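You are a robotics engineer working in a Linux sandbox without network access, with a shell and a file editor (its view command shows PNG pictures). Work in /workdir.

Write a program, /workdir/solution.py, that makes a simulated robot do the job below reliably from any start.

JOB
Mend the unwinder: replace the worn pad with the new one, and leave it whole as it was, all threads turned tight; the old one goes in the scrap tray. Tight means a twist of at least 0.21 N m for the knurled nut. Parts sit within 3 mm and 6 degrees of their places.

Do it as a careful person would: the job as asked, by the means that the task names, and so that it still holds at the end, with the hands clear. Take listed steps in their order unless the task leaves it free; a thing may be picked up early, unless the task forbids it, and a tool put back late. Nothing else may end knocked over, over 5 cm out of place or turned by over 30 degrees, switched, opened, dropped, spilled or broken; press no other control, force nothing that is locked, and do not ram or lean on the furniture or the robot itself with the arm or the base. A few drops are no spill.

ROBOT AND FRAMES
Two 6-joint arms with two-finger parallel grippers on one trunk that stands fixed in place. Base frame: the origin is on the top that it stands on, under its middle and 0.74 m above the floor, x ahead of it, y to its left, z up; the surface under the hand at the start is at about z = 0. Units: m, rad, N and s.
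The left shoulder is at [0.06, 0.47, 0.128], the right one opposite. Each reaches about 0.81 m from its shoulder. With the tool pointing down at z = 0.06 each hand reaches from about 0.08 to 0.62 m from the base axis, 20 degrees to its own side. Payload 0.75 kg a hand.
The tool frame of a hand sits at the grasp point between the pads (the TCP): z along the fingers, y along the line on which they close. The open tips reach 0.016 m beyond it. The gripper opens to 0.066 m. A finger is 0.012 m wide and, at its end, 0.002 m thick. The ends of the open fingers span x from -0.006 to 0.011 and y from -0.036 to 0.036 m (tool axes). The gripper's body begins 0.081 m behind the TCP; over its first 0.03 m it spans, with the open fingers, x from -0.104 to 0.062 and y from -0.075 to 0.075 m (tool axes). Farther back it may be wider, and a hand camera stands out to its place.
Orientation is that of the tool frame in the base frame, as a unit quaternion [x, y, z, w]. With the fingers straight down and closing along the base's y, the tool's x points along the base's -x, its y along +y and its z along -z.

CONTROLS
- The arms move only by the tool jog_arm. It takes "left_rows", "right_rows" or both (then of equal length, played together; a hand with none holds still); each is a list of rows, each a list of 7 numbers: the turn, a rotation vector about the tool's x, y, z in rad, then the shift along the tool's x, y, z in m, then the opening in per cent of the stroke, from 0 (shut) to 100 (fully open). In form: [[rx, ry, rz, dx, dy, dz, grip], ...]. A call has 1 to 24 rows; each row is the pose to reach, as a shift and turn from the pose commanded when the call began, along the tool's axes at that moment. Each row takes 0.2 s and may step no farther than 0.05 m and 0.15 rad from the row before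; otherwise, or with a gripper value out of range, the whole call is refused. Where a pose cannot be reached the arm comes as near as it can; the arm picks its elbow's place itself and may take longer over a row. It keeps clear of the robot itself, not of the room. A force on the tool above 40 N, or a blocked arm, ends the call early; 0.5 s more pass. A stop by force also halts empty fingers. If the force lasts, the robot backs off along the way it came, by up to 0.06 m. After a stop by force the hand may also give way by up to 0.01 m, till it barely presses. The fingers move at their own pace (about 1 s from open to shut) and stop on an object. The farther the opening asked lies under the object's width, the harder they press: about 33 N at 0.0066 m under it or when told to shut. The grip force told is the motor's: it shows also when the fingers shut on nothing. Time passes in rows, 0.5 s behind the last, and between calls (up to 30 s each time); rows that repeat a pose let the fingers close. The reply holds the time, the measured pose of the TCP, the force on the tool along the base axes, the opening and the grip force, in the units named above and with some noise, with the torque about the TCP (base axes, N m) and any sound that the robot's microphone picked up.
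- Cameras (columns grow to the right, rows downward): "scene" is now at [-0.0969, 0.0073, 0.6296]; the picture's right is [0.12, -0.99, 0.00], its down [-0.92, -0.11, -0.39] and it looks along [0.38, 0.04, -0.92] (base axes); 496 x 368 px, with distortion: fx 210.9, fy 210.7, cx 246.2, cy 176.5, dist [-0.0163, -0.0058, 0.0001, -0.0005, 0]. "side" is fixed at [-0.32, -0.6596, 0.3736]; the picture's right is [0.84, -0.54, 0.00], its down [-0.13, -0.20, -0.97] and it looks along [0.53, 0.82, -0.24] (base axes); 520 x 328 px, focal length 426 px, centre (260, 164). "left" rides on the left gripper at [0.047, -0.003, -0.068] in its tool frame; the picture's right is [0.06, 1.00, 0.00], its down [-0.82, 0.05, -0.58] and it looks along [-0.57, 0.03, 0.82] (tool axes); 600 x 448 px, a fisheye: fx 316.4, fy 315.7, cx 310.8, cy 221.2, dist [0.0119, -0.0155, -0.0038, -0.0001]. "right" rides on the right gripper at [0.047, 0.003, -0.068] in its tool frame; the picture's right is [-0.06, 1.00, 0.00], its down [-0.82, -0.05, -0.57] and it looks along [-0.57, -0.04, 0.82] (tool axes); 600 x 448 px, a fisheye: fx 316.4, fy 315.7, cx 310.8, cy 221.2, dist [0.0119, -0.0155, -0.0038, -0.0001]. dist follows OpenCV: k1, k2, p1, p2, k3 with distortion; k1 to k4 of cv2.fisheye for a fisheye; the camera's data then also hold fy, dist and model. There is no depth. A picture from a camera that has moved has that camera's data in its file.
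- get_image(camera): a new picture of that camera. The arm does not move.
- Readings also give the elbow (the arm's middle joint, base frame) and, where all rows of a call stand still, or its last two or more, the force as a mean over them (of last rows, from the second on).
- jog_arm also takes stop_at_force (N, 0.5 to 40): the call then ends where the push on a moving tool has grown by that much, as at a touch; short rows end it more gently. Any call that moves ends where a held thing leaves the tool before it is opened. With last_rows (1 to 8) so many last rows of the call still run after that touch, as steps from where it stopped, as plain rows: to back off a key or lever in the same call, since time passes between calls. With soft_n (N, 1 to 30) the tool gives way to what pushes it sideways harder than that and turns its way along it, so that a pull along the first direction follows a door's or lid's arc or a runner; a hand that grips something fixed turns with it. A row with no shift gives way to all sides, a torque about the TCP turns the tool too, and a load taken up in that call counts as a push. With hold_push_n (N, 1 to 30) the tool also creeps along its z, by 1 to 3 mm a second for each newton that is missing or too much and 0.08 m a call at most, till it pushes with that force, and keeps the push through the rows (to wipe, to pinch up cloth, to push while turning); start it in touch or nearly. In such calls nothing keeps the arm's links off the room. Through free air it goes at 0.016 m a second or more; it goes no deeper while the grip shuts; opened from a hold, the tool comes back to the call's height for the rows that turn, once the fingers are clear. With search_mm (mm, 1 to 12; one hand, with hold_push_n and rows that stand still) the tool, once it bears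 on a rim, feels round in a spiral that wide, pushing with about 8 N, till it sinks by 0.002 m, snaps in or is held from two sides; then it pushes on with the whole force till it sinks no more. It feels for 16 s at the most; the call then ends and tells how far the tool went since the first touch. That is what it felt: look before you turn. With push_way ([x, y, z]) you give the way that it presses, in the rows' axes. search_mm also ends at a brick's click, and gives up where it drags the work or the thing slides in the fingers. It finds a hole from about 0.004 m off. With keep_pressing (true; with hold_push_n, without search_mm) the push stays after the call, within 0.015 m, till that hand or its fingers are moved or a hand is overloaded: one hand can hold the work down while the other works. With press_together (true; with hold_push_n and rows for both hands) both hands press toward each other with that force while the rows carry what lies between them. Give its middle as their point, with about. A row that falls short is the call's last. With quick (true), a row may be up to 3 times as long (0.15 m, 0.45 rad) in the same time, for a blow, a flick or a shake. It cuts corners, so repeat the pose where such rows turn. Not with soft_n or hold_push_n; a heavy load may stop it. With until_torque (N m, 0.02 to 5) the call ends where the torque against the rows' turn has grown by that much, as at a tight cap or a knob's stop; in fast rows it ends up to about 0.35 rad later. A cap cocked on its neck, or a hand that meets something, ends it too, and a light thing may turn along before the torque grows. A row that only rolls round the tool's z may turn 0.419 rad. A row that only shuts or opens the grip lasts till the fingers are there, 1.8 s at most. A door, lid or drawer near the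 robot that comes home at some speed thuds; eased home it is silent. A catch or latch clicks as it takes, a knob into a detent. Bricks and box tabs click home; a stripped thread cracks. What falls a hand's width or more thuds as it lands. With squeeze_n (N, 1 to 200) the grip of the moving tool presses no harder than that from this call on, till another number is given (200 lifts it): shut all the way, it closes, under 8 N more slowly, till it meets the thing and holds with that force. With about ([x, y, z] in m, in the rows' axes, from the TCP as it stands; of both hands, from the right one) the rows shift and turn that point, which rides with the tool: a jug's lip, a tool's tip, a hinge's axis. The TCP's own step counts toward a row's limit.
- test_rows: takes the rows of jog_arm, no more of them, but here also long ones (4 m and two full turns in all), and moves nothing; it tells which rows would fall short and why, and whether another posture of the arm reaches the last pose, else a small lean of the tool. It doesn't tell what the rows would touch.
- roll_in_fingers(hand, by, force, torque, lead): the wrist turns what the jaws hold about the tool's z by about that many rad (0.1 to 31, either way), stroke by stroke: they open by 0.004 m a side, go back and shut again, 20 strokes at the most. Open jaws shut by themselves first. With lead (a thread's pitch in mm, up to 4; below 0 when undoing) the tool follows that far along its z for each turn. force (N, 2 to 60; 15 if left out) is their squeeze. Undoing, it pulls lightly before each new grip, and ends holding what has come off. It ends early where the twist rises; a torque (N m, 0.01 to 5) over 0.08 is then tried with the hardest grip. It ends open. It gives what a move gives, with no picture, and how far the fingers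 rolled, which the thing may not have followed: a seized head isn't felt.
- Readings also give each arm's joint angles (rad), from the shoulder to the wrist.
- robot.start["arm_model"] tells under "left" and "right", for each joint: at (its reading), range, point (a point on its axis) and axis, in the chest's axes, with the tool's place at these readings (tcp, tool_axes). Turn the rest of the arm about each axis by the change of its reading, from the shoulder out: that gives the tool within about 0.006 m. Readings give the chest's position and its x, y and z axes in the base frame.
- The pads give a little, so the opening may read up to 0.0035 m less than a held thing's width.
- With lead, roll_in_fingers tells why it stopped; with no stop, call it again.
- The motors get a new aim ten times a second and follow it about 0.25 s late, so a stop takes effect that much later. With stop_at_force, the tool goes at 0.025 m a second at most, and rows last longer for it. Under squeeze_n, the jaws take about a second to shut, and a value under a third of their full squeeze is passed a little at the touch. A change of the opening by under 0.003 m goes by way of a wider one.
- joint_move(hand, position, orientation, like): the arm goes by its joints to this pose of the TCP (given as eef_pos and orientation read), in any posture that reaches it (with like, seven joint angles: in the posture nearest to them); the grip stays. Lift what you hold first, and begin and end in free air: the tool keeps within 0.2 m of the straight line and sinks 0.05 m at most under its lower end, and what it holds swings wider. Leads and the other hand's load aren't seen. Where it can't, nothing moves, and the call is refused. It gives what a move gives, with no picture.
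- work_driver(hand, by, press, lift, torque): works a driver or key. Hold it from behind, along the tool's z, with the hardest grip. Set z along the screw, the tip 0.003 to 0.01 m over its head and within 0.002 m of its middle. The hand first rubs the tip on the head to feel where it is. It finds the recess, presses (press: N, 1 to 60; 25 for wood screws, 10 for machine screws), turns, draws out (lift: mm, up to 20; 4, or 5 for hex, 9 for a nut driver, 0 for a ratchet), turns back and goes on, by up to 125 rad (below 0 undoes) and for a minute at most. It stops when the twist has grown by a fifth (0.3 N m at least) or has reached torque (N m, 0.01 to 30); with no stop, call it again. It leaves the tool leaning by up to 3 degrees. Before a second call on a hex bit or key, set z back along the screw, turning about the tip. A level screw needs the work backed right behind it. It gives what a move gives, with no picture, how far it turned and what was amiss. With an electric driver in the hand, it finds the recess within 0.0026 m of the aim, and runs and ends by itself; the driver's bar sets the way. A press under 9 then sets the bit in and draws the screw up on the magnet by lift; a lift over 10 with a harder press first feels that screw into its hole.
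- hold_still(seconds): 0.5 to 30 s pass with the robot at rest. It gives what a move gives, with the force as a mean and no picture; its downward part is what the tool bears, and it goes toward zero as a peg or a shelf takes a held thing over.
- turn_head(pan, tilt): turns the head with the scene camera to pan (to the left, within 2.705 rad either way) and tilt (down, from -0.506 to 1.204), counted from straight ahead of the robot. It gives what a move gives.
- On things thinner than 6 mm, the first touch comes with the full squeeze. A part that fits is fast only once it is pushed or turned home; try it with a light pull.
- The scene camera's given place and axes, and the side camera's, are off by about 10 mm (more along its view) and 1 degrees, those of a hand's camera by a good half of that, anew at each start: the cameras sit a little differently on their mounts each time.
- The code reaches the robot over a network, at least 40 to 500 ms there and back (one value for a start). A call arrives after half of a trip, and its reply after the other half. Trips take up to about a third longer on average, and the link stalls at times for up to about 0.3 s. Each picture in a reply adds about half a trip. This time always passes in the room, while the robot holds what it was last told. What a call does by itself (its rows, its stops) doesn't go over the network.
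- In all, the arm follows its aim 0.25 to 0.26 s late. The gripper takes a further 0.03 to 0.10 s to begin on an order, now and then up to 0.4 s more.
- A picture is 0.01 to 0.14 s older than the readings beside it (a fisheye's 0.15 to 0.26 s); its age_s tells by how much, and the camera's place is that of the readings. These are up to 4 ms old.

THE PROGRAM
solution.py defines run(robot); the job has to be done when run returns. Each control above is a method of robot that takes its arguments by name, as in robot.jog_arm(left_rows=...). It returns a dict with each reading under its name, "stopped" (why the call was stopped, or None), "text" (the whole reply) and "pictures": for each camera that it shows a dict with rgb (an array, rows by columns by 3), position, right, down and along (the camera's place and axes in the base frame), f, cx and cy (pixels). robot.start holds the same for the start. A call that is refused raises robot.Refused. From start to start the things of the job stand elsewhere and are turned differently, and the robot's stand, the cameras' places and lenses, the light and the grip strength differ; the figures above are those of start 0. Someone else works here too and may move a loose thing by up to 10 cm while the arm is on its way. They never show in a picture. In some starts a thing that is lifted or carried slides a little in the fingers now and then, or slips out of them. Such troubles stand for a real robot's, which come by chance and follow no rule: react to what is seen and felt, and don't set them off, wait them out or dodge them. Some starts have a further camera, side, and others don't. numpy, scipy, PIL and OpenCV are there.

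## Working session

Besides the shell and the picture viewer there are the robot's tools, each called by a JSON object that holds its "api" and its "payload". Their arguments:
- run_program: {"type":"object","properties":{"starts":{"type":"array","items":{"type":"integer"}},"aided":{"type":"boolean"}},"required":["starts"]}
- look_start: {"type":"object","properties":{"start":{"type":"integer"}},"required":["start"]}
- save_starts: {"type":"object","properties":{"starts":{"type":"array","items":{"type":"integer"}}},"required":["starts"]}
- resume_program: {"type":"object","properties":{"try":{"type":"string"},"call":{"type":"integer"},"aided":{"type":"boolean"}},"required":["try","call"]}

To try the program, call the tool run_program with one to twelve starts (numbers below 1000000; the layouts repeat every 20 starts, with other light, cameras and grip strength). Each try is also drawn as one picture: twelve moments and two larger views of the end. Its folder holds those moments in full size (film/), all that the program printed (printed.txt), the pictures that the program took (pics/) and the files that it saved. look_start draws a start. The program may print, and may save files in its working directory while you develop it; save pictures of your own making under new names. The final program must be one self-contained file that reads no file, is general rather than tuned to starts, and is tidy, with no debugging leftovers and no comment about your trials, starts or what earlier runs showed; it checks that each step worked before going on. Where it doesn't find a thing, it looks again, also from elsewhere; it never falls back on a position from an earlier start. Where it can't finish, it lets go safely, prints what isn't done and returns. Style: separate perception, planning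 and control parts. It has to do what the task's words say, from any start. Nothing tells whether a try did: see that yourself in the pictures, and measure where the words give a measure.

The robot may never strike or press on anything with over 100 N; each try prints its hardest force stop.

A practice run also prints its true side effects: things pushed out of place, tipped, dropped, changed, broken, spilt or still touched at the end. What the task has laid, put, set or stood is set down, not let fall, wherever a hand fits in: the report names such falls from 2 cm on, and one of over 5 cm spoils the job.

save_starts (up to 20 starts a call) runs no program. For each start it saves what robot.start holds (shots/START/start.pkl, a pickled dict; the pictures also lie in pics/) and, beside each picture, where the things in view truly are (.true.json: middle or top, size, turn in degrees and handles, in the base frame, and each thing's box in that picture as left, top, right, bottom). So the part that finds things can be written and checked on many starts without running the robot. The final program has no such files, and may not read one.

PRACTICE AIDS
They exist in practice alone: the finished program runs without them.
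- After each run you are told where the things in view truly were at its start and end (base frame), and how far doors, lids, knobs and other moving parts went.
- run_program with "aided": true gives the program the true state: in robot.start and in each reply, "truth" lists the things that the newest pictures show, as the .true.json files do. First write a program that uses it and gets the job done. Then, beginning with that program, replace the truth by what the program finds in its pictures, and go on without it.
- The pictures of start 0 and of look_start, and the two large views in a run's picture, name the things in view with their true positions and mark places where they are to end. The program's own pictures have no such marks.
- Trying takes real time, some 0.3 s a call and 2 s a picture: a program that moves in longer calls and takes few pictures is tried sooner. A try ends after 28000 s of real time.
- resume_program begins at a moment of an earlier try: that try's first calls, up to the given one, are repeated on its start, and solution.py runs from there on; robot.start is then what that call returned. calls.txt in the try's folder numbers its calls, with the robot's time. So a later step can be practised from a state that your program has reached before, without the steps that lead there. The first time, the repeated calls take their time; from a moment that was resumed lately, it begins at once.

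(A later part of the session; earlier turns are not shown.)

```bash
cd /workdir && cat src/25_finding.py src/30_planning.py
```

```text
class TopView:
    """A picture laid flat on a level plane over the table."""

    CELL = 0.003
    CORNER = np.array([-0.3, -0.63])
    PLACES = CORNER + CELL * np.moveaxis(np.mgrid[:340, :420], 0, -1)

    def __init__(self, world, picture, camera, height):
        self.points = np.dstack([self.PLACES, np.full(self.PLACES.shape[:2], height)])
        local = transform(inverse(world.pose(World.CAMERAS[camera])), self.points)
        pixels = picture.project(local)
        self.shown = picture.shows(pixels) & (local[..., 2] > 0.02)
        self.tones = picture.sample(picture.tones, pixels)
        wood = self.shown & np.all(np.abs(self.PLACES - [0.17, 0]) < [0.22, 0.36], axis=2)
        wood &= np.all((self.tones > [3.7, 0.05, 0.12]) & (self.tones < [5.4, 0.6, 0.75]), axis=2)
        self.tones -= np.median(self.tones[wood], axis=0) if wood.sum() > 200 else np.float32([4.9, 0.24, 0.3])
        for _ in range(4):  # the table's colour drifts with shade and glare
            bare = (self.likeness("table") > 0.5).astype(np.float32)
            self.tones -= cv2.blur(self.tones * bare[..., None], (31, 31)) / (cv2.blur(bare, (31, 31))[..., None] + 0.05)

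    @classmethod
    def look_up(cls, grid, points):
        cells = np.clip(np.round((points[..., :2] - cls.CORNER) / cls.CELL), 0, np.array(grid.shape) - 1).astype(int)
        return grid[cells[..., 0], cells[..., 1]]

    def likeness(self, name):
        """How much each cell looks like the named thing, from 0 to 1."""
        tone = np.array(TONES[name])
        leeway = np.r_[1.0 if name == "table" else 0.35, 0.1 + 0.25 * np.abs(tone[1:])]
        return (np.exp(-0.5 * np.sum(((self.tones - tone) / leeway) ** 2, axis=2)) * self.shown).astype(np.float32)

    def discs(self, name, near=None, within=np.inf, on_table=True):
        """Middles of the round patches that look like the named part, best first."""
        solid, likeness = PARTS[name].solid, self.likeness(name)
        size = int((1.2 * solid.radius + 0.012) / self.CELL) + 1
        away = self.CELL * np.hypot(*np.mgrid[-size:size + 1, -size:size + 1])
        inside, around = (away > 0.8 * solid.bore) & (away < 0.9 * solid.radius), away > 1.1 * solid.radius + 0.003
        around &= away < size * self.CELL
        score = cv2.filter2D(likeness, -1, inside / inside.sum() - around / around.sum())
        peaks = (score > 0.2) & (score == ndimage.maximum_filter(score, size))
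        if on_table:
            peaks &= cv2.filter2D(self.likeness("table"), -1, around / around.sum()) > 0.15
        if near is not None:
            peaks &= np.linalg.norm(self.PLACES - near[:2], axis=2) < within
        return self.points[peaks][np.argsort(-score[peaks])]


def best_fit(world, picture, camera, guesses, least, favour=0.0):
    """Tries each guess, which sets the world up and names what to fit, and keeps the best.

    A later guess has to beat the first one's share by favour.
    """
    before = best = world.state()
    best_share = 0.0
    for index, guess in enumerate(guesses):
        world.restore(before)
        share = world.fit(picture, camera, guess(), least)
        if share >= max(least, best_share):
            best, best_share = world.state(), share + favour * (index == 0)
        if best_share > 0.9:
            break
    world.restore(best)
    return best_share > 0


def assembly(world):
    return ["unwinder", *world.children("unwinder")]


def seat(world, part, doubt=0.0003):
    world.put(part.name, "unwinder", make_pose(part.seat * UP), [0.003, 0.003, 0], doubt)


def stand(world, name, position, doubt, yaw=0.0):
    world.put(name, None, make_pose(position, turn(yaw * UP)), [0, 0, 8 * doubt * (name not in PARTS)], [doubt, doubt, 0])


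def find_unwinder(world, picture, camera):
    """Finds the whole unwinder by its blue flange and the plate under it."""
    flange_top = (FLANGE.seat + FLANGE.solid.cylinders[0][2]) * UP
    view = TopView(world, picture, camera, UNWINDER.slab[4])
    plate = view.likeness("unwinder") - view.likeness("table")
    x0, x1, y0, y1 = UNWINDER.slab[:4]
    samples = np.array([(x, y, 0) for x in np.linspace(x0, x1, 20) for y in np.linspace(y0, y1, 30)])

    def guess(seen, twist):
        if "unwinder" in world.locals:
            world.sight(camera, "unwinder", flange_top, seen)
        else:
            yaw = max(np.arange(0, 2 * np.pi, 0.04),
                      key=lambda yaw: TopView.look_up(plate, seen + samples @ turn(yaw * UP).T).mean())
            stand(world, "unwinder", seen - flange_top, 0.01, yaw + twist)
            for part in (WORN_PAD, *STACK):
                seat(world, part)
        return assembly(world)

    twists = (0,) if "unwinder" in world.locals else (0, 0.1, -0.1)
    discs = TopView(world, picture, camera, flange_top[2]).discs(FLANGE.name, on_table=False)
    return best_fit(world, picture, camera, [partial(guess, seen, twist) for seen in discs[:2] for twist in twists], 0.65)


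def find_tray(world, picture, camera):
    """Finds the tray as an orange rectangle of its size."""
    view = TopView(world, picture, camera, 0.6 * TRAY.slab[4])
    orange = view.shown & (view.tones[..., 1] > 0.17) & (view.tones[..., 2] > -0.08)
    patches, count = ndimage.label(ndimage.binary_opening(ndimage.binary_fill_holes(ndimage.binary_closing(orange, iterations=2))))

    def guess(middle, size, degrees):
        stand(world, "tray", (*middle, 0), 0.007, np.radians(degrees + 90 * (size[0] > size[1])))
        return ["tray"]

    boxes = [cv2.minAreaRect(view.PLACES[patches == patch].astype(np.float32)) for patch in range(1, count + 1)]
    boxes = [box for box in boxes if np.abs(np.sort(box[1]) - 2 * np.array(TRAY.slab[1:4:2])).max() < 0.025]
    return best_fit(world, picture, camera, [partial(guess, *box) for box in boxes], 0.35)


def find_standing(world, picture, camera, part, near=None, within=np.inf):
    """Finds a part that stands upright on the table, apart from the other things."""
    def guess(seen):
        stand(world, part.name, seen * [1, 1, 0], 0.004)
        return [part.name]

    widest = max(part.solid.cylinders)
    discs = TopView(world, picture, camera, widest[2]).discs(part.name, near, within)
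    for name in world.children(None):
        if name != part.name:
            local = transform(inverse(world.pose(name)), discs * [1, 1, 0] + 0.002 * UP)
            discs = discs[world.shapes[name].distance(local) > 0.5 * part.solid.radius]
    return best_fit(world, picture, camera, [partial(guess, seen) for seen in discs[:5]], 0.5)


def find_again(world, picture, camera, name, least=0.45):
    """Finds a thing that should still stand where it was."""
    def guess():
        world.doubt(name, [0, 0, 0, 0.002, 0.002, 0])
        return [name]

    return best_fit(world, picture, camera, [guess], least)


def find_held(world, picture, part):
    """Finds a part with the camera of the hand that holds it; it may have swung between the fingers or slid."""
    local = world.locals[part.name]

    def guess(swing, slide):
        pivot = make_pose(part.fingertip)
        world.locals[part.name] = pivot @ make_pose([0, 0, slide], turn([0, swing, 0])) @ inverse(pivot) @ local
        world.doubt(part.name, [0.08, 0.08, 0, 0.003, 0.003, 0.003] if slide else [0.015, 0.015, 0, 0.0005, 0.0005, 0.001])
        return [part.name]

    moves = [(0, 0), *((swing, slide) for slide in (0.001, 0.007) for swing in (0, 0.2, -0.2, 0.4, -0.4, 0.6, -0.6))]
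    return best_fit(world, picture, world.parents[part.name], [partial(guess, *move) for move in moves], 0.5, favour=0.12)


def find_on_spindle(world, picture, camera, part, height):
    """Measures a part that should sit on the spindle near the given height."""
    def guess(rise):
        world.put(part.name, "unwinder", make_pose((height + rise) * UP), [0.02, 0.02, 0], [0.0007, 0.0007, 0.002])
        return [part.name]

    return best_fit(world, picture, camera, [partial(guess, rise) for rise in (0, 0.004)], 0.6)


class Table:
    """Where the table is bare, and how high the unknown things on it may be."""

    SLOPE, HIGHEST = 2.5, 0.28

    def __init__(self, world, picture):
        self.world = world
        self.clear = np.zeros(TopView.PLACES.shape[:2], bool)
        self.update(picture)

    def update(self, picture):
        """Takes in a picture of the scene camera; what the arms hide in it stays as last seen."""
        world, view = self.world, TopView(self.world, picture, "scene", 0.0)
        bare = ~ndimage.binary_opening(view.likeness("table") < 0.4, np.ones((3, 3)), border_value=1)
        floor, eye = view.points.reshape(-1, 3), world.position("scene camera")
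        known = world.hidden(floor, eye, but=[*HANDS, *world.children("left"), *world.children("right")]) | MAST.hides(floor, eye)
        for name in {"unwinder", "tray"} & set(world.locals):
            for height in (0.0, world.shapes[name].slab[4]):
                known |= world.shapes[name].distance(transform(inverse(world.pose(name)), floor + (eye - floor) * height / eye[2])) == 0
        self.clear |= bare | ndimage.binary_dilation(known.reshape(bare.shape), iterations=4)
        self.heights = np.minimum(self.SLOPE * TopView.CELL * ndimage.distance_transform_edt(~self.clear), self.HIGHEST)
        self.room = TopView.CELL * ndimage.distance_transform_edt(bare)


# ============================================================== planning

def grip_pose(part, position, yaw):
    axes = tool_axes(yaw, part.pitch)
    return make_pose(position + part.hold * UP - axes @ part.fingertip, axes)


def hover_pose(grip):
    """From here the hand's camera sees what lies at the grip."""
    return grip @ make_pose([0, 0, -0.08])


def carrying_pose(world, part, position, yaw):
    """The tool's pose that has the held part upright at the position."""
    tool = inverse(world.locals[part.name])
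    return make_pose(position, turn((yaw - tool_yaw(tool)) * UP)) @ tool


def rest_pose(kinematics):
    return make_pose(kinematics.shoulder * [1, 1, 0] + [0.16, 0, 0.32], tool_axes(0))


def open_width(part):
    return min(part.width + 0.018, FULL_OPENING)


def at_height(pose, height):
    return raised(pose, height - pose[2, 3])


def along(poses, step=0.02):
    """Poses at short steps on the straight lines through the given ones."""
    return [between(start, end, share) for start, end in zip(poses, poses[1:])
            for share in np.linspace(0, 1, int(max(gap(start, end)[0], 0.1 * gap(start, end)[1]) / step) + 2)]


class Planner:
    """Chooses hands, grips, parking places and routes."""

    LEAST_ELBOW = 0.6  # a straighter arm is hard to steer

    def __init__(self, world, table):
        self.world, self.table = world, table

    def outward(self, hand, position):
        return bearing(self.world.kinematics[hand].shoulder, position)

    def hands_by_reach(self, position):
        """Both hands, the nearer first; the left wins a near tie."""
        return sorted(HANDS, key=lambda hand: np.linalg.norm(self.world.kinematics[hand].shoulder - position)
                      + 0.04 * HANDS.index(hand))

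    def reaches(self, hand, poses):
        angles = None
        for pose in poses:
            angles = self.world.kinematics[hand].solve(pose, angles)
            if angles is None or angles[2] < self.LEAST_ELBOW or angles[4] < 0.15:
                return False
        return True

    def clearance(self, hand, poses, opening, ignoring=()):
        """The least room left round the gripper and its load in these poses; below 0 it is too tight."""
        middles, radii = Fingers(opening).balls()
        for name in self.world.children(hand):
            rim = transform(self.world.locals[name], ring_samples([0, 0], self.world.shapes[name].radius, 0.002, 24)[0])
            middles, radii = np.vstack([middles, rim]), np.r_[radii, np.full(len(rim), 0.002)]
        points, radii = np.vstack([transform(pose, middles) for pose in poses]), np.tile(radii, len(poses))
        heights = TopView.look_up(self.table.heights, points)
        room = np.minimum(np.where(heights > 0, (points[:, 2] - heights) / self.table.SLOPE, np.inf), MAST.distance(points))
        for name in {*self.world.children(None), *self.world.children("unwinder")} - set(ignoring):
            room = np.minimum(room, self.world.shapes[name].distance(transform(inverse(self.world.pose(name)), points)))
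        if other(hand) not in ignoring:
            beside = transform(self.world.pose(other(hand)), self.world.shapes[other(hand)].balls()[0])
            room = np.minimum(room, cKDTree(beside).query(points, distance_upper_bound=0.06)[0] - 0.012)
        return np.min(room - radii)

    def route(self, hand, goal, detours=(0, 0.08, 0.16)):
        """Poses that lead to the goal, or None: to a clear level, across it, and on to the goal.

        A detour bends the way across toward the arm's shoulder.
        """
        start, opening = self.world.pose(hand), self.world.shapes[hand].opening
        wanted = min(0.012, self.clearance(hand, [start, goal], opening)) - 0.002
        usual, middle = max(start[2, 3], goal[2, 3]), between(start, goal, 0.5)
        levels = sorted([usual, *np.arange(0.07, 0.34, 0.015)], key=lambda level: abs(level - usual))
        for detour in detours:
            bend = shifted(middle, -detour * heading(self.outward(hand, middle[:3, 3])))
            for level in levels:
                lifted, bent, above = (at_height(pose, level) for pose in (start, bend, goal))
                for poses in ([[lifted, bent, above], [lifted, bent], [bent, above]] if detour else [[lifted, above]]):
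                    if (self.clearance(hand, along([start, *poses, goal]), opening) >= wanted
                            and self.reaches(hand, along([*poses, goal], 0.1))):
                        return [*poses, goal]
        return None

    def watch_pose(self, hand):
        """From here the hand's camera sees the whole spindle, out of the other hand's way."""
        spindle = self.world.position("unwinder")
        yaw = self.outward(hand, spindle)
        return make_pose(spindle - 0.155 * heading(yaw) + 0.16 * UP, tool_axes(yaw, 0.75))

    def overlook_poses(self, hand, position):
        """Poses from which the hand's camera sees the table round a position."""
        yaws = self.outward(hand, position) + np.array([0, 0.7, -0.7, 1.5, -1.5])
        poses = [make_pose(position * [1, 1, 0] - 0.09 * heading(yaw) + 0.17 * UP, tool_axes(yaw, 0.1)) for yaw in yaws]
        return [pose for pose in poses if self.reaches(hand, [pose]) and self.clearance(hand, [pose], FULL_OPENING) > 0]

    def grip_yaw(self, hand, part):
        """The most natural yaw of the tool with ample room to grip a part where it stands, or None."""
        position = self.world.position(part.name)
        best, most = None, -0.001
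        for yaw in self.outward(hand, position) + np.array(sorted(np.arange(-15, 16) * 0.1, key=abs)):
            grip = grip_pose(part, position, yaw)
            poses = [hover_pose(grip), *(raised(grip, height) for height in (0.07, 0.04, 0.02, 0.01, 0.0))]
            room = min(self.clearance(hand, poses, open_width(part), [part.name, other(hand)]), 0.006)
            if room > most + 0.0005 and self.reaches(hand, poses[::5]):
                best, most = yaw, room
            if most == 0.006:
                break
        return best

    def choose_grip(self, part, target):
        """The hand and the yaw for taking a loose part to the tray or the unwinder."""
        for hand in self.hands_by_reach(self.world.position("tray" if target == "tray" else part.name)):
            yaw = self.grip_yaw(hand, part)
            if yaw is not None and (target == "tray" or self.spindle_yaw(hand, part) is not None):
                return hand, yaw
        raise Mishap(f"no hand can get at the {part.name}")

    def spindle_yaw(self, hand, part):
        """The tool's yaw for moving a part along the spindle, or None."""
        position = self.world.position("unwinder") + part.seat * UP
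        yaws = self.outward(hand, position) + np.array([0, 0.25, -0.25, 0.5, -0.5])
        ends = [raised(grip_pose(part, position, yaws[0]), height) for height in (0, SPINDLE_TOP + 0.02 - part.seat)]
        if not self.reaches(hand, ends):
            return None
        ignoring = [*assembly(self.world), other(hand)]
        room = [min(self.clearance(hand, [grip_pose(part, position, yaw)], open_width(part), ignoring), 0.006) for yaw in yaws]
        return yaws[np.argmax(room)]

    def tray_yaw(self, hand):
        """The tool's yaw that lets the fingers open along the tray's length."""
        tray = self.world.pose("tray")
        outward = self.outward(hand, tray[:3, 3])
        return outward + 0.5 * wrapped(2 * (bearing([0, 0], tray[:2, 0]) - outward))

    def parking_place(self, hand, part):
        """A bare place near the spindle where the held part can be set down and gripped again."""
        world, radius = self.world, part.solid.radius
        places = np.dstack([TopView.PLACES, np.zeros(self.table.room.shape)])[::4, ::4]
        places = places[self.table.room[::4, ::4] > max(radius + 0.02, 0.045)]
        for name in set(world.children(None)) - {"unwinder", "tray"}:
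            apart = 0.13 if name == NEW_PAD.name else radius + world.shapes[name].radius + 0.04
            places = places[np.linalg.norm(places - world.position(name), axis=1) > apart]
        reach = np.linalg.norm(places[:, :2] - world.kinematics[hand].shoulder[:2], axis=1)
        cost = np.linalg.norm(places - world.position("unwinder"), axis=1) + 4 * np.maximum(np.abs(reach - 0.34) - 0.1, 0)
        cost += 2 * np.maximum(0.12 - places[:, 0], 0)  # beside the mast there is little room
        for place in places[np.argsort(cost)][:300]:
            pose = carrying_pose(world, part, place, self.outward(hand, place))
            poses = [raised(pose, height) for height in (0.15, 0.1, 0.06, 0.03, 0.0)]
            if (self.clearance(hand, poses, open_width(part)) > 0.012 and self.reaches(hand, poses[::4])
                    and self.route(hand, poses[3], detours=[0])):
                return place
        raise Failure(f"there is no free place for the {part.name}")
```

```bash
cd /workdir && cat src/40_control.py
```

```text
# =============================================================== control

ROW_TIME = 0.2
MOUNTS = {hand: make_pose([0.047, -0.0028 * side, -0.0685],
                          [[0.0597 * side, -0.8167, -0.5739], [0.9982, 0.049 * side, 0.0341 * side], [0, -0.5749, 0.8182]])
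          for hand, side in zip(HANDS, (1, -1))}


class Rig:
    """The robot's calls, with every reading passed on to the world model."""

    def __init__(self, robot):
        self.robot, self.reading = robot, dict(robot.start)
        chest = make_pose(self.reading["chest position"], np.transpose(self.reading["chest axes"]))
        self.kinematics = {hand: Kinematics(self.reading["arm_model"][hand], chest) for hand in HANDS}
        self.world = World(self.kinematics, {hand: self.angles(hand) for hand in HANDS})
        for hand in HANDS:
            self.world.put(World.CAMERAS[hand], hand, MOUNTS[hand], 0.006, 0.0055)
            self.world.read_arm(hand, self.angles(hand), self.opening(hand))
        self.arms = {hand: Arm(self, hand) for hand in HANDS}

    def angles(self, hand):
        return np.array(self.reading[f"{hand}_joint angles"])[self.kinematics[hand].joints]

    def opening(self, hand):
        return self.reading[f"{hand}_opening"]

    def call(self, control, moving, **arguments):
        """Makes a call that moves the given hand (or none)."""
        try:
            reply = getattr(self.robot, control)(**arguments)
        except self.robot.Refused as refusal:
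            raise Failure(f"the robot refused {control}: {refusal}") from refusal
        self.reading.update(reply)
        for hand in HANDS:
            if hand == moving or np.abs(self.angles(hand) - self.world.angles[hand]).max() > 0.0025:
                self.world.read_arm(hand, self.angles(hand), self.opening(hand))
        return reply

    def picture(self, camera):
        if camera in HANDS:
            self.world.new_picture(camera)
        return Picture(self.robot.get_image(camera=camera)["pictures"][camera])


class Arm:
    """Moves one hand to true poses.

    A joint only starts to move once its aim has crossed a dead band of friction,
    so each aim leads its joint by that band in the direction of travel.  Small
    errors are taken out by the wrist, whose joints stick least.
    """

    DEAD_BAND = np.array([0.0065, 0.011, 0.008, 0.004, 0.002, 0.005])
    JOINT_SETS = ([3, 4, 5], [2, 3, 4, 5], [0, 3, 4, 5], [0, 2, 3, 4, 5], [0, 1, 2, 3, 4, 5])

    def __init__(self, rig, hand):
        self.rig, self.hand, self.world = rig, hand, rig.world
        self.kinematics = rig.kinematics[hand]
        self.lead = np.zeros(6)
        self.grip = 100.0

    @property
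    def pose(self):
        return self.world.pose(self.hand)

    @property
    def angles(self):
        return self.world.angles[self.hand]

    @property
    def twist(self):
        """How far the wrist is rolled from its middle, anticlockwise seen from above."""
        return self.kinematics.senses[1] * self.angles[5]

    @property
    def opening(self):
        return self.rig.opening(self.hand)

    @property
    def torque(self):
        """The twist that the wrist's motor gives, clockwise seen from above."""
        return self.rig.reading[f"{self.hand}_moment"][2]

    def holds(self, part):
        return self.grip == 0 and abs(self.opening - part.width) < 0.006

    def route(self, goals, speed):
        """Joint readings, one set for each row, along straight lines through the goals."""
        offsets = self.world.offsets[self.hand]
        start, angles, path = self.pose, self.angles + offsets, []
        for goal in goals:
            distance, angle = gap(start, goal)
            count = int(np.ceil(max(distance, 0.33 * angle) / (speed * ROW_TIME) + 1e-6))
            for share in np.arange(1, count + 1) / count:
                angles = self.kinematics.solve(between(start, goal, share), angles)
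                if angles is None:
                    raise Mishap(f"the {self.hand} hand cannot reach {np.round(goal[:3, 3], 3)}")
                path.append(angles - offsets)
            start = goal
        return path

    def move(self, *goals, speed=0.17, touching=False):
        """Goes through the goals; touching tells that something may hold the hand back."""
        path = self.route(goals, speed)
        for first in range(0, len(path), 21):
            self._play(path[first:first + 21], first + 21 >= len(path), touching)

    def settle(self, goal, point=(0, 0, 0), sideways=0.0007, upward=0.0015, tries=6):
        """Corrects a nearly reached goal in free air, above all at a point of the tool."""
        allowed = np.array([0.025, 0.025, 0.04, sideways, sideways, upward])
        owed = np.zeros(6)  # what was asked of joints that stuck
        if np.greater(gap(self.pose, goal), [0.015, 0.06]).any():
            self.move(goal, speed=0.04)
        for _ in range(tries):
            start = self.angles
            pose, twists = self.kinematics.forward(start + self.world.offsets[self.hand])
            here = transform(pose, point)
            error = np.r_[turn_vector(goal[:3, :3] @ pose[:3, :3].T), transform(goal, point) - here] / allowed
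            if np.abs(error).max() < 1:
                return
            slopes = np.vstack([twists[:3], twists[3:] + np.cross(twists[:3].T, here).T]) / allowed[:, None]
            for joints in self.JOINT_SETS:
                step = np.zeros(6)
                step[joints] = 0.8 * np.linalg.lstsq(slopes[:, joints], error, rcond=None)[0]
                if np.abs(error - slopes @ step / 0.8).max() < 0.8:
                    break
            step += np.clip(0.6 * owed, -0.004, 0.004) * (owed * step > 0)
            step /= max(1.0, np.abs(step).max() / 0.04)
            self._play([start + step], True, False)
            owed = step * (np.abs(self.angles - start) < 0.25 * np.abs(step))

    def _play(self, path, rest, touching):
        start = self.angles
        place, lead, aims = start, self.lead, []
        for angles in path:
            going = np.abs(angles - place) > 0.0007
            lead = np.where(going, np.sign(angles - place) * self.DEAD_BAND, lead)
            place = np.where(going, angles, place)
            aims.append(place + lead)
        slack = lead * rest * (place != start)  # taken back at the end, or the joints would creep on
        if rest:
            aims += [aims[-1], aims[-1], aims[-1] - slack]
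        origin = inverse(self.kinematics.forward(start + self.lead)[0])
        steps = [origin @ self.kinematics.forward(aim)[0] for aim in aims]
        stopped = self._jog([[*turn_vector(step[:3, :3]), *step[:3, 3]] for step in steps])
        self.lead = np.zeros(6) if stopped else aims[-1] - self.angles
        if stopped:
            raise Mishap(f"the {self.hand} hand was stopped ({stopped})")
        if rest and not touching:
            slid = np.clip(np.abs(self.angles - start) / 0.02, 0, 1) * (place != start)
            self.lead += slid * (lead - slack - self.lead)

    def _jog(self, rows, **options):
        rows = [[float(value) for value in (*row, self.grip)] for row in rows]
        return self.rig.call("jog_arm", self.hand, **{f"{self.hand}_rows": rows}, **options)["stopped"]

    def open_to(self, width, **options):
        start = self.angles
        self.grip = float(np.clip(100 * width / FULL_OPENING, 0, 100))
        self._jog(np.zeros((3, 6)), **options)
        self.lead = self.lead - (self.angles - start)

    def roll(self, by, step=0.41, **options):
        """Turns the wrist alone, anticlockwise seen from above; gives the reason if it stopped."""
        start, count = self.angles, int(np.ceil(abs(by) / step))
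        angles = by * np.r_[np.arange(1, count + 1) / count, 1]
        stopped = self._jog([[0, 0, -angle, 0, 0, 0] for angle in angles], **options)
        asked = np.r_[np.zeros(5), self.kinematics.senses[1] * by]
        self.lead = np.zeros(6) if stopped else self.lead + asked - (self.angles - start)
        return stopped
```

```bash
cd /workdir && cat src/50_job.py
```

```text
# =============================================================== the job

THREAD_PITCH = 0.00125
STROKE = 5.4  # of the wrist, when it turns the nut
TIGHT, AIMED_TWIST = 0.21, 0.35
CLEAR_HEIGHT = SPINDLE_TOP + 0.018  # for fingertips and loads that pass over the spindle


class Job:
    """The steps of the repair; each checks its own result."""

    def __init__(self, robot):
        self.rig = Rig(robot)
        self.world, self.arms = self.rig.world, self.rig.arms
        self.plan = None

    # ---- looking

    def scene_picture(self, pan=None):
        """Takes a picture with the scene camera, after turning the head if a pan is given."""
        if pan is not None:
            self.rig.call("turn_head", None, pan=pan, tilt=1.15)
        picture = self.rig.picture("scene")
        if pan is not None:
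            self.world.put("scene camera", None, picture.told_pose, 0.017, 0.01)
        return picture

    def look(self, hand):
        """Takes a picture with a hand's camera and brings the hand's pose in line with the unwinder."""
        picture = self.rig.picture(hand)
        self.world.fit(picture, hand, assembly(self.world), 0.6)
        return picture

    def survey(self):
        """Calibrates the hands' cameras and finds the unwinder, the tray, the new pad and the free table."""
        for hand, arm in self.arms.items():
            arm.move(rest_pose(arm.kinematics))
            for width in (0.02, FULL_OPENING):
                arm.open_to(width)
                self.world.fit(self.rig.picture(hand), hand, [hand])
        for pan in (0.0, 0.15, -0.15, 0.4, -0.4):
            picture = self.scene_picture(pan)
            if find_unwinder(self.world, picture, "scene"):
                break
        else:
            raise Failure("the unwinder was not found")
        find_tray(self.world, picture, "scene")
        find_standing(self.world, picture, "scene", NEW_PAD)
        self.plan = Planner(self.world, Table(self.world, picture))
        for hand in HANDS:
            for height in (0.06, 0.1, 0.03):
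                self.travel(hand, raised(self.plan.watch_pose(hand), height))
                if find_unwinder(self.world, self.rig.picture(hand), hand):
                    break
            else:
                raise Failure(f"the {hand} hand's camera does not find the unwinder")
            self.watch(hand)
            self.look(hand)
        self.plan.table = Table(self.world, picture)
        self.plan.table.update(self.scene_picture())
        for name in {"tray", NEW_PAD.name} - set(self.world.locals):
            self.search(name, self.world.position("unwinder"))

    def search(self, name, near):
        """Finds the tray or a loose part, looking from more and more sides."""
        def found(camera, within):
            picture = self.rig.picture(camera)
            if name == "tray":
                return find_tray(self.world, picture, camera)
            return find_standing(self.world, picture, camera, PARTS[name], near, within)

        self.world.forget(name)
        idle = [hand for hand in self.plan.hands_by_reach(near) if not self.world.children(hand)]
        for hands, within in ((idle[:1], 0.16), (idle, 0.7)):
            for hand in hands:
                for pose in self.plan.overlook_poses(hand, near)[:3]:
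                    self.make_way(hand, near)
                    self.travel(hand, pose)
                    if found(hand, within):
                        return
            self.withdraw(idle)
            if found("scene", within):
                return
        raise Failure(f"the {name} was not found")

    def follow(self, part):
        """Checks that the part is still held and finds it anew, at the spindle with both hands' cameras."""
        hand = self.world.parents[part.name]
        if not self.arms[hand].holds(part):
            raise Mishap(f"the {part.name} has left the fingers")
        at_spindle = self.off_axis(part) < 0.03
        found = find_held(self.world, self.look(hand) if at_spindle else self.rig.picture(hand), part)
        if at_spindle:
            found |= self.world.fit(self.look(other(hand)), other(hand), [part.name], 0.5) >= 0.5
        if not found:
            raise Mishap(f"the {part.name} is not seen in the fingers")

    def height_of(self, part):
        return self.world.position(part.name)[2]

    def off_axis(self, part):
        return np.linalg.norm((self.world.position(part.name) - self.world.position("unwinder"))[:2])

    def is_seated(self, part, camera):
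        found = find_on_spindle(self.world, self.look(camera), camera, part, part.seat)
        return found and abs(self.height_of(part) - part.seat) < 0.002 and lean(self.world.pose(part.name)) < 0.07

    def in_tray(self, part):
        local = transform(inverse(self.world.pose("tray")), self.world.position(part.name))
        return np.all(np.abs(local[:2]) < np.array(TRAY.slab[1:4:2]) - part.solid.radius + 0.004)

    # ---- moving

    def travel(self, hand, goal):
        route = self.plan.route(hand, goal)
        if route is None:
            raise Mishap(f"the {hand} hand has no clear way to {np.round(goal[:3, 3], 3)}")
        self.arms[hand].move(*route)

    def watch(self, hand):
        pose = self.plan.watch_pose(hand)
        if gap(self.arms[hand].pose, pose)[0] > 0.02:
            if self.arms[hand].opening < 0.06:
                self.arms[hand].open_to(FULL_OPENING)
            self.travel(hand, pose)

    def make_way(self, hand, position):
        """Takes the other hand away from a place where this one is to work."""
        if np.linalg.norm((self.arms[other(hand)].pose[:3, 3] - position)[:2]) < 0.22:
            self.withdraw([other(hand)])

    def withdraw(self, hands=HANDS):
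        for hand in hands:
            rest = rest_pose(self.arms[hand].kinematics)
            if gap(self.arms[hand].pose, rest)[0] > 0.03:
                self.travel(hand, rest)

    def rise(self, hand, height):
        """Lifts the fingertips straight up to a height."""
        arm = self.arms[hand]
        if arm.pose[2, 3] - Fingers.REACH < height - 0.004:
            arm.move(at_height(arm.pose, height + Fingers.REACH), speed=0.06)

    def on_axis(self, part, height, yaw, offset=(0, 0, 0)):
        return carrying_pose(self.world, part, self.world.position("unwinder") + offset + height * UP, yaw)

    # ---- gripping

    def reach_round(self, hand, part, yaw, find):
        """Brings the open fingers down round a part from just above it; find looks for it anew."""
        arm = self.arms[hand]
        above = part.solid.height - part.hold + 0.008

        def grip():
            return grip_pose(part, self.world.position(part.name), yaw)

        arm.move(raised(grip(), above + 0.006), speed=0.07)
        find()
        arm.settle(raised(grip(), above), part.fingertip, 0.0012, 0.003, tries=3)
        arm.move(raised(grip(), 0.002), speed=0.03)
        find()
        arm.settle(grip(), part.fingertip, 0.001)

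    def close_on(self, hand, part, squeeze=200):
        arm = self.arms[hand]
        arm.open_to(0, squeeze_n=squeeze)
        if not -0.0045 < arm.opening - part.width < 0.0015:
            raise Mishap(f"the fingers did not close on the {part.name}")

    def attach(self, hand, part):
        """From here on the part is taken to move with the hand, midway between the fingers."""
        local = inverse(self.world.pose(hand)) @ self.world.pose(part.name)
        local[1, 3] = 0
        self.world.put(part.name, hand, local, [0.02, 0.02, 0], 0.0012)

    def pick_up(self, part, target):
        """Lifts a loose part with a hand that also reaches the target."""
        position = self.world.position(part.name)
        hand, yaw = self.plan.choose_grip(part, target)
        self.make_way(hand, position)
        self.arms[hand].open_to(open_width(part))
        self.travel(hand, hover_pose(grip_pose(part, position, yaw)))
        picture = self.rig.picture(hand)
        found = find_standing(self.world, picture, hand, part, position, 0.04) or find_again(self.world, picture, hand, part.name)
        if not found or np.linalg.norm(self.world.position(part.name) - position) > 0.025:
            raise Mishap(f"the {part.name} is not where it was")

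        def find():
            if not find_again(self.world, self.rig.picture(hand), hand, part.name):
                raise Mishap(f"the {part.name} is no longer under the hand")

        self.reach_round(hand, part, self.plan.grip_yaw(hand, part) or yaw, find)
        self.close_on(hand, part)
        self.attach(hand, part)
        self.arms[hand].move(raised(self.arms[hand].pose, 0.025), speed=0.04)
        self.follow(part)

    def reach_for_top(self, hand, part):
        """Puts the open fingers round the topmost part on the spindle."""
        yaw = self.plan.spindle_yaw(hand, part)
        if yaw is None:
            raise Failure(f"the {hand} hand cannot reach the spindle")
        self.watch(other(hand))
        self.arms[hand].open_to(open_width(part))
        grip = grip_pose(part, self.world.position(part.name), yaw)
        self.travel(hand, at_height(grip, CLEAR_HEIGHT + 0.01 + Fingers.REACH))
        self.look(hand)
        self.reach_round(hand, part, yaw, partial(self.look, hand))

    def draw_off(self, part, target):
        """Takes the topmost part off the spindle with the hand that is nearer to the target."""
        hand = self.plan.hands_by_reach(self.world.position(target))[0]
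        self.reach_for_top(hand, part)
        if part is NUT:
            self.unscrew(hand)
        else:
            self.close_on(hand, part)
            self.attach(hand, part)
        self.lift_clear(part)

    def lift_clear(self, part):
        arm = self.arms[self.world.parents[part.name]]
        for _ in range(3):
            arm.move(self.on_axis(part, CLEAR_HEIGHT, tool_yaw(arm.pose)), speed=0.03, touching=True)
            self.follow(part)
            if self.height_of(part) > SPINDLE_TOP + 0.009:
                return
        raise Mishap(f"the {part.name} does not come clear of the spindle")

    # ---- setting down

    def lower_onto(self, part, position, yaw):
        """Lowers the held part until it bears on what is at the position."""
        arm = self.arms[self.world.parents[part.name]]
        for depth in (0.002, 0.004, 0.006):
            arm.move(carrying_pose(self.world, part, position - depth * UP, yaw), speed=0.02, touching=True)
            if self.height_of(part) < position[2] + 0.0012:
                break

    def set_down(self, part, position, yaw):
        """Stands the held part at a position just under it, and lets go."""
        hand = self.world.parents[part.name]
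        arm = self.arms[hand]
        arm.move(carrying_pose(self.world, part, position + 0.012 * UP, yaw), speed=0.05)
        self.lower_onto(part, position, yaw)
        place = self.world.position(part.name) * [1, 1, 0] + position[2] * UP
        arm.open_to(min(part.width + 0.012, FULL_OPENING))
        stand(self.world, part.name, place, 0.003)
        self.rise(hand, 0.06)
        if not find_again(self.world, self.rig.picture(hand), hand, part.name):
            raise Mishap(f"the {part.name} does not stand where it was set down")

    def park(self, part):
        hand = self.world.parents[part.name]
        self.plan.table.update(self.scene_picture())
        place = self.plan.parking_place(hand, part)
        yaw = self.plan.outward(hand, place)
        self.travel(hand, carrying_pose(self.world, part, place + 0.04 * UP, yaw))
        self.follow(part)
        self.set_down(part, place, yaw)

    def scrap(self, part):
        hand = self.world.parents[part.name]

        def over_tray(back, height):
            yaw = self.plan.tray_yaw(hand)
            return carrying_pose(self.world, part, self.world.position("tray") - back * heading(yaw) + height * UP, yaw)

        find_tray(self.world, self.scene_picture(), "scene")
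        self.travel(hand, over_tray(0.06, 0.11))
        picture = self.rig.picture(hand)
        if not (find_tray(self.world, picture, hand) or find_again(self.world, picture, hand, "tray", 0.35)):
            self.withdraw([hand])
            self.search("tray", self.world.position("tray"))
            raise Mishap("the tray is not where it was")
        self.travel(hand, over_tray(0.0, 0.045))
        self.follow(part)
        if not find_again(self.world, self.rig.picture(hand), hand, "tray", 0.3):
            raise Mishap("the tray is no longer under the hand")
        self.set_down(part, self.world.position("tray") + TRAY_FLOOR * UP, self.plan.tray_yaw(hand))

    def start_on_spindle(self, part):
        """Brings the held part's bore over the end that it goes on, and a little way down."""
        hand = self.world.parents[part.name]
        arm, yaw = self.arms[hand], self.plan.spindle_yaw(hand, part)
        self.watch(other(hand))
        self.travel(hand, self.on_axis(part, CLEAR_HEIGHT + 0.005, yaw))
        self.follow(part)
        arm.move(self.on_axis(part, SPINDLE_TOP + 0.01, yaw), speed=0.04)
        if part.entry < SPINDLE_TOP:
            arm.settle(self.on_axis(part, SPINDLE_TOP + 0.008, yaw), part.fingertip, 0.003, 0.004)
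            arm.move(self.on_axis(part, part.entry + 0.01, yaw), speed=0.04)
        offset = -0.0005 * heading(self.plan.outward(hand, self.world.position("unwinder")))  # a sinking hand strays outward
        for _ in range(8):
            bore = self.world.locals[part.name][:3, 3]
            arm.settle(self.on_axis(part, part.entry + 0.005, yaw, offset), bore, 0.0015, 0.002)
            self.follow(part)
            arm.settle(self.on_axis(part, part.entry + 0.004, yaw, offset), bore, 0.0006, 0.002)
            arm.move(self.on_axis(part, part.entry - 0.006, yaw, offset), speed=0.02, touching=True)
            self.follow(part)
            if self.height_of(part) < part.entry - 0.0022 and self.off_axis(part) < 0.0025:
                return
            miss = (self.world.position(part.name) - self.world.position("unwinder")) * [1, 1, 0]
            offset = 0.7 * offset - 0.0007 * miss / max(np.linalg.norm(miss), 0.002)
            arm.move(self.on_axis(part, part.entry + 0.006, yaw, offset), speed=0.03, touching=True)
        raise Mishap(f"the {part.name} does not go on the spindle")

    def slide_home(self, part):
        """Carries a part down the spindle to its seat and lets go."""
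        hand = self.world.parents[part.name]
        arm, yaw = self.arms[hand], self.plan.spindle_yaw(hand, part)
        drop = self.height_of(part) - part.seat - 0.006
        for height in np.linspace(self.height_of(part), part.seat + 0.006, int(drop / 0.032) + 2)[1:]:
            arm.move(self.on_axis(part, height, yaw), speed=0.03, touching=True)
            self.follow(part)
            if self.height_of(part) > height + 0.012:
                raise Mishap(f"the {part.name} sticks on the spindle")
        self.lower_onto(part, self.world.position("unwinder") + part.seat * UP, yaw)
        arm.open_to(min(part.width + 0.012, FULL_OPENING))
        seat(self.world, part)
        self.rise(hand, CLEAR_HEIGHT + 0.005)
        if not self.is_seated(part, other(hand)):
            raise Mishap(f"the {part.name} does not sit in its place")

    # ---- the nut

    def wind_to(self, hand, twist):
        """Turns the open hand round the nut to a twist of its wrist."""
        arm = self.arms[hand]
        arm.roll(twist - arm.twist)
        arm.settle(grip_pose(NUT, self.world.position(NUT.name), tool_yaw(arm.pose)), NUT.fingertip, 0.001, 0.002, tries=4)

    def release_nut(self, hand, turned):
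        """Lets go of the nut and measures its height on the thread."""
        expected = self.height_of(NUT) + THREAD_PITCH * turned / (2 * np.pi)
        self.arms[hand].open_to(NUT.width + 0.011)
        self.world.put(NUT.name, "unwinder", make_pose(max(expected, NUT.seat) * UP), 0.003, [0.0003, 0.0003, 0.001])
        self.world.fit(self.look(other(hand)), other(hand), [NUT.name])

    def comes_along(self, hand):
        """Pulls lightly at what the hand grips, and tells whether it follows."""
        arm = self.arms[hand]
        start = arm.pose
        arm.move(raised(start, 0.008), speed=0.02, touching=True)
        if arm.pose[2, 3] > start[2, 3] + 0.003:
            return True
        arm.move(raised(arm.pose, -0.001), speed=0.02, touching=True)
        return False

    def unscrew(self, hand):
        """Turns the nut off its thread, and ends holding it."""
        arm = self.arms[hand]
        for _ in range(16):
            self.wind_to(hand, -STROKE / 2)
            self.close_on(hand, NUT)
            local = inverse(arm.pose) @ self.world.pose(NUT.name)
            if arm.roll(STROKE):
                raise Mishap("the nut does not turn")
            if self.height_of(NUT) > SPINDLE_TOP - 0.0075 and self.comes_along(hand):
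                self.world.put(NUT.name, hand, local, [0.02, 0.02, 0], 0.0012)
                arm.move(self.on_axis(NUT, SPINDLE_TOP + 0.008, tool_yaw(arm.pose)), speed=0.03, touching=True)
                arm.roll(-arm.twist)
                return
            self.release_nut(hand, STROKE)
        raise Failure("the nut does not come off")

    def start_thread(self, hand):
        """Turns the held nut until its thread takes, and lets go."""
        arm = self.arms[hand]
        for _ in range(4):
            arm.roll(-STROKE / 2 - arm.twist, step=0.2, until_torque=0.2)
            if not self.comes_along(hand):
                self.follow(NUT)
                self.release_nut(hand, 0)
                return
            arm.move(self.on_axis(NUT, SPINDLE_TOP - 0.003, tool_yaw(arm.pose)), speed=0.02, touching=True)
            arm.roll(STROKE / 2 - arm.twist)
            arm.move(self.on_axis(NUT, SPINDLE_TOP - 0.008, tool_yaw(arm.pose)), speed=0.02, touching=True)
        raise Mishap("the nut does not take the thread")

    def run_down(self, hand):
        """Turns the nut down to its seat with a light grip, which would slip before the thread came to harm."""
        arm, stalls = self.arms[hand], 0
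        for _ in range(18):
            height = self.height_of(NUT)
            self.wind_to(hand, STROKE / 2)
            self.close_on(hand, NUT, squeeze=8)
            stopped = arm.roll(-STROKE, until_torque=0.12)
            self.release_nut(hand, arm.twist - STROKE / 2)
            stalls = stalls + 1 if stopped or self.height_of(NUT) > height - 0.0004 else 0
            if stalls and self.height_of(NUT) < NUT.seat + 0.001:
                return
            if stalls == 3:
                break
        raise Mishap("the nut binds above its seat")

    def tighten(self, hand):
        """Turns the nut on in small steps, reading the twist beyond the wrist's own friction."""
        arm = self.arms[hand]

        def step(angle):
            arm.roll(-angle)
            return arm.torque

        self.wind_to(hand, STROKE / 2)
        friction = max(np.mean([step(0.03) for _ in range(4)][1:]), 0.05)
        self.close_on(hand, NUT)
        twists, best = [0.1, 0.1], 0.0
        while best < AIMED_TWIST and arm.twist > -STROKE / 2 and np.sum(np.greater(twists, 0.15)) < 20:
            twists.append(step(0.03 if max(twists[-2:]) > 0.06 else 0.12) - friction)
            best = max(best, np.mean(twists[-3:]))
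        self.release_nut(hand, 0)
        if best < 1.2 * TIGHT or not self.is_seated(NUT, other(hand)):
            raise Mishap("the nut is not tight on its seat")
        print(f"The nut is tight, at about {best:.2f} N m.")
        self.wind_to(hand, 0)
        self.rise(hand, CLEAR_HEIGHT + 0.005)

    # ---- the steps, from wherever their part now is

    def place_of(self, part):
        parent = self.world.parents[part.name]
        return "hand" if parent in HANDS else "spindle" if parent else "loose"

    def take_off(self, part):
        if self.place_of(part) == "spindle":
            self.draw_off(part, "unwinder")
        if self.place_of(part) == "hand":
            self.park(part)

    def throw_out(self, part):
        if self.place_of(part) == "spindle":
            self.draw_off(part, "tray")
        elif self.place_of(part) == "loose" and not self.in_tray(part):
            self.pick_up(part, "tray")
        if self.place_of(part) == "hand":
            self.scrap(part)
        if not self.in_tray(part):
            raise Mishap(f"the {part.name} is not in the tray")

    def put_on(self, part):
        if self.place_of(part) == "spindle":
            if part is not NUT and abs(self.height_of(part) - part.seat) < 0.002:
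                return
            self.draw_off(part, "unwinder")
        elif self.place_of(part) == "loose":
            self.pick_up(part, "unwinder")
        hand = self.world.parents[part.name]
        self.start_on_spindle(part)
        if part is NUT:
            self.start_thread(hand)
            self.run_down(hand)
            self.tighten(hand)
        else:
            self.slide_home(part)

    def recover(self, part, regrip):
        """Frees the hands after a mishap and finds out where the part is."""
        world, place, near = self.world, self.place_of(part), self.world.position(part.name)
        if place == "hand" and self.arms[world.parents[part.name]].holds(part):
            if self.off_axis(part) < 0.01:
                self.lift_clear(part)
            if regrip:
                self.park(part)
            return
        world.forget(part.name)
        for hand, arm in self.arms.items():
            if arm.opening < min(part.width + 0.008, 0.06):
                arm.open_to(open_width(part))
            at_spindle = np.linalg.norm((arm.pose[:3, 3] - world.position("unwinder"))[:2]) < 0.06
            self.rise(hand, CLEAR_HEIGHT + 0.005 if at_spindle else 0.07)
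            if abs(arm.twist) > 1.6:
                arm.roll(-arm.twist)
        if place != "loose" and np.linalg.norm((near - world.position("unwinder"))[:2]) < 0.03:
            for hand in HANDS:
                self.watch(hand)
                if any(find_on_spindle(world, self.look(hand), hand, part, height) for height in (part.seat, near[2])):
                    return
        self.search(part.name, near)

    def carry_out(self, step, part):
        """Does a step, and tries it again after a mishap."""
        for attempt in range(7):
            try:
                if attempt:
                    self.recover(part, regrip=attempt % 2 == 0)
                return step(part)
            except Mishap as mishap:
                print(f"Trying again: {mishap}.")
        raise Failure(f"the {part.name} could not be brought to its place")

    def let_go(self):
        """Leaves the hands empty and clear, as far as that can be done."""
        for hand, arm in self.arms.items():
            with suppress(Failure):
                for name in self.world.children(hand):
                    if self.off_axis(PARTS[name]) < 0.01:
                        self.lift_clear(PARTS[name])
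                    self.park(PARTS[name])
            with suppress(Failure):
                arm.open_to(FULL_OPENING)
                self.rise(hand, CLEAR_HEIGHT + 0.02)
                if self.plan:
                    self.withdraw([hand])


def run(robot):
    job = Job(robot)
    steps = [*((f"take off the {part.name}", job.take_off, part) for part in reversed(STACK)),
             ("put the worn pad in the scrap tray", job.throw_out, WORN_PAD),
             *((f"put on the {part.name}", job.put_on, part) for part in (NEW_PAD, *STACK))]
    try:
        job.survey()
        while steps:
            job.carry_out(*steps[0][1:])
            steps.pop(0)
        job.withdraw()
        print("The unwinder is mended, and the worn pad is in the scrap tray.")
    except Failure as failure:
        job.let_go()
        print(f"Stopped: {failure}. Not done: {'; '.join(step[0] for step in steps) or 'take the hands away'}.")
```

```bash
cd /workdir && cat tools/shim.py tools/build.sh tools/show.py tools/steps.py; ls runs; ls runs/012_start3 | head; cat runs/012_start3/printed.txt | tail -20
```

```text
# ------------------------------------------------------------ development shim
import pickle as _pickle, copy as _copy, time as _time
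_LOG = {'fits': [], 'pics': [], 'calls': []}
_out = open('trace.txt', 'w', buffering=1)
def trace(*a): print(*a, file=_out)
def mm(v): return np.round(np.asarray(v) * 1000, 1).tolist()
def deg(v): return np.round(np.degrees(v), 1).tolist()
_TRUTH = {}
_TN = {'nut': 'knurled nut', 'sleeve': 'spacer sleeve', 'flange': 'top flange', 'roll': 'sticker roll', 'platter': 'spool platter', 'worn pad': 'worn pad', 'new pad': 'new pad', 'tray': 'scrap tray'}
def _truth(rep):
    _TRUTH.clear()
    for t in rep.get('truth', []): _TRUTH[t['name']] = t
def truth(n):
    t = _TRUTH.get(_TN.get(n, n)); return None if t is None else (mm(t['centre']), t['tilt']) + ((t['yaw'],) if n == 'nut' else ())
_call0 = Rig.call
def _call(self, control, moving, **a):
    rep = _call0(self, control, moving, **a); _truth(rep)
    _LOG['calls'].append((control, moving, a, {k: v for k, v in rep.items() if k not in ('pictures',)}))
    s = f"#{len(_LOG['calls']) + len(_LOG['pics'])} t={rep['t']} {control.replace('jog_arm', '')} {moving} " + ' '.join(str(len(v)) if k.endswith('rows') else f'{k}={v}' for k, v in a.items())
    if moving:
        P = self.world.pose(moving); s += f" at {mm(P[:3,3])} yaw {deg(tool_yaw(P))} lean {deg(np.pi - lean(P))} open {mm(self.opening(moving))} F {rep[moving + '_wrist_force']} Mz {rep[moving + '_moment'][2]}"
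    if rep['stopped']: s += ' STOPPED ' + rep['stopped']
    known = ('left_', 'right_', 'chest', 'head', 't:', 'right joints', 'left joints', 'stopped', 'stops so far')
    extra = [l for l in rep['text'].split('\n') if not l.startswith(known)]
    trace(s, *extra); return rep
Rig.call = _call
def _picture(self, camera):
    if camera in HANDS: self.world.new_picture(camera)
    rep = self.robot.get_image(camera=camera); _truth(rep); shot = rep['pictures'][camera]
    p = Picture(shot); p.index = len(_LOG['pics']); _LOG['pics'].append({**shot, 'rgb': cv2.imencode('.png', shot['rgb'])[1], 'camera': camera, 'truth': rep.get('truth')})
    trace(f"#{len(_LOG['calls']) + len(_LOG['pics'])} picture p{p.index} {camera}"); return p
Rig.picture = _picture
_fit0 = World.fit
def _snapshot(w):
    s = w.state(); return dict(state=s[:3] + (s[3].astype(np.float32),), angles=dict(w.angles), openings={h: w.shapes[h].opening for h in HANDS})
def _fit(self, picture, camera, names, *a, **k):
    before = _snapshot(self); cam = self.CAMERAS[camera]; rel0 = inverse(self.pose(cam)) @ self.pose(names[-1]); p0 = self.pose(names[-1])
    share = _fit0(self, picture, camera, names, *a, **k)
    rel1 = inverse(self.pose(cam)) @ self.pose(names[-1]); after = _snapshot(self); after['state'] = after['state'][:3] + (None,)
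    _LOG['fits'].append(dict(pic=getattr(picture, 'index', None), camera=camera, names=list(names), before=before, after=after, share=share, a=a, k=k))
    d, r = gap(rel0, rel1); n = names[-1]; P = self.pose(n)
    s = f"    f{len(_LOG['fits']) - 1} p{getattr(picture, 'index', None)} {camera} {names[0]}{'+' * (len(names) - 1)} share {share:.2f} moved {mm(d)} {deg(r)}"
    if len(names) == 1 and n in _TN: s += f" mid {mm(transform(P, [0, 0, 0.0125 if n == 'tray' else self.shapes[n].height / 2]))} tilt {deg(P[:2, 2])} true {truth(n)}"
    trace(s); return share
World.fit = _fit
def _wrap(name):
    f = getattr(Job, name)
    def g(self, *a, **k):
        trace('==', name, *[getattr(x, 'name', x if isinstance(x, str) else '') for x in a]); return f(self, *a, **k)
    setattr(Job, name, g)
if 'Job' in globals():
    for _n in ('survey', 'search', 'pick_up', 'draw_off', 'unscrew', 'park', 'scrap', 'start_on_spindle', 'slide_home', 'start_thread', 'run_down', 'recover', 'tighten', 'inspect'):
        if hasattr(Job, _n): _wrap(_n)
_init0 = Failure.__init__
def _finit(self, *a): trace('!!', type(self).__name__, *a); _init0(self, *a)
Failure.__init__ = _finit
_run0 = run
def run(robot):
    _LOG['start'] = {k: v for k, v in robot.start.items() if k != 'pictures'}; _truth(robot.start)
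    try: _run0(robot)
    finally:
        _pickle.dump(_LOG, open('log.pkl', 'wb')); _out.flush()
#!/bin/bash
# build.sh exp/e4.py | dev | final
cd /workdir
case $1 in
 final) cat src/*.py > solution.py;;
 dev) cat src/*.py $2 tools/shim.py > solution.py;;
 *) cat $(ls src/*.py | grep -v 50_) $1 tools/shim.py > solution.py;;
esac
python3 -c "import ast;ast.parse(open('solution.py').read())"
# show.py run zoom w h cols f12 f13 p4 ...
import sys; sys.path.insert(0,'/workdir/tools')
from dev import *
L=Log(sys.argv[1]); z=float(sys.argv[2]); box=(int(sys.argv[3]),int(sys.argv[4])); ims=[]
for a in sys.argv[6:]:
    i=int(a[1:])
    if a[0]=='p':
        im=L.pic(i).rgb; k=min(box[0]/im.shape[1],box[1]/im.shape[0]); r=cv2.resize(im,None,fx=k,fy=k,interpolation=cv2.INTER_AREA if k<1 else cv2.INTER_CUBIC); im=np.zeros((box[1],box[0],3),np.uint8); im[:r.shape[0],:r.shape[1]]=r[:box[1],:box[0]]
        cv2.putText(im,a,(4,14),0,0.5,(255,255,0),1); ims.append(im); continue
    f,pic=L.load(i,'before' if a[0] in'br' else 'after'); sh=f['share']
    if a[0]=='r': sh=L.w.fit(pic,f['camera'],f['names'],0.01)
    ims.append(overlay(L.w,pic,f['camera'],f['names'],z,box,f"{a} {f['camera']} {f['names'][-1]} {sh:.2f}",dots=a[0]!='c'))
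sheet(ims,int(sys.argv[5]))
# steps.py runs... : time and calls per step
import sys,re,glob
for run in sys.argv[1:]:
  for f in sorted(glob.glob(f'/workdir/runs/{run}*/trace.txt')):
    out=[]; t=0; cur=None; t0=0; pics=0
    for l in open(f):
        m=re.match(r'#\d+ t=([\d.]+)',l)
        if m: t=float(m.group(1))
        if ' picture p' in l: pics+=1
        if l.startswith('=='):
            if cur: out.append(f'{cur}:{t-t0:.0f}/{pics}')
            w=l.split()[1:]; cur=w[0][:4]+'.'+(w[-1][:4] if len(w)>1 else ''); t0=t; pics=0
        if l.startswith('!!'): out.append('['+l[3:].strip()[:70]+']')
    out.append(f'{cur}:{t-t0:.0f}/{pics}')
    print(f.split('/')[-2],*out,'\n')
002_start9
003_start9
004_start0
004_start3
004_start4
005_start15
005_start4
006_start4
007_start4
008_start4
008_start9
009_start29
009_start4
010_start2
010_start3
010_start9
011_start0
011_start2
011_start3
011_start9
012_start14
012_start18
012_start21
012_start26
012_start3
012_start4
calls.txt
film
film.png
log.pkl
pics
printed.txt
solution.py
trace.txt
Trying again: the right hand was stopped (stopped in row 1 (right hand): the arm was blocked (hand on the robot's body); the commanded pose is now the measured one).
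Stopped: the worn pad was not found. Not done: put the worn pad in the scrap tray; put on the new pad; put on the platter; put on the roll; put on the flange; put on the sleeve; put on the nut.
```

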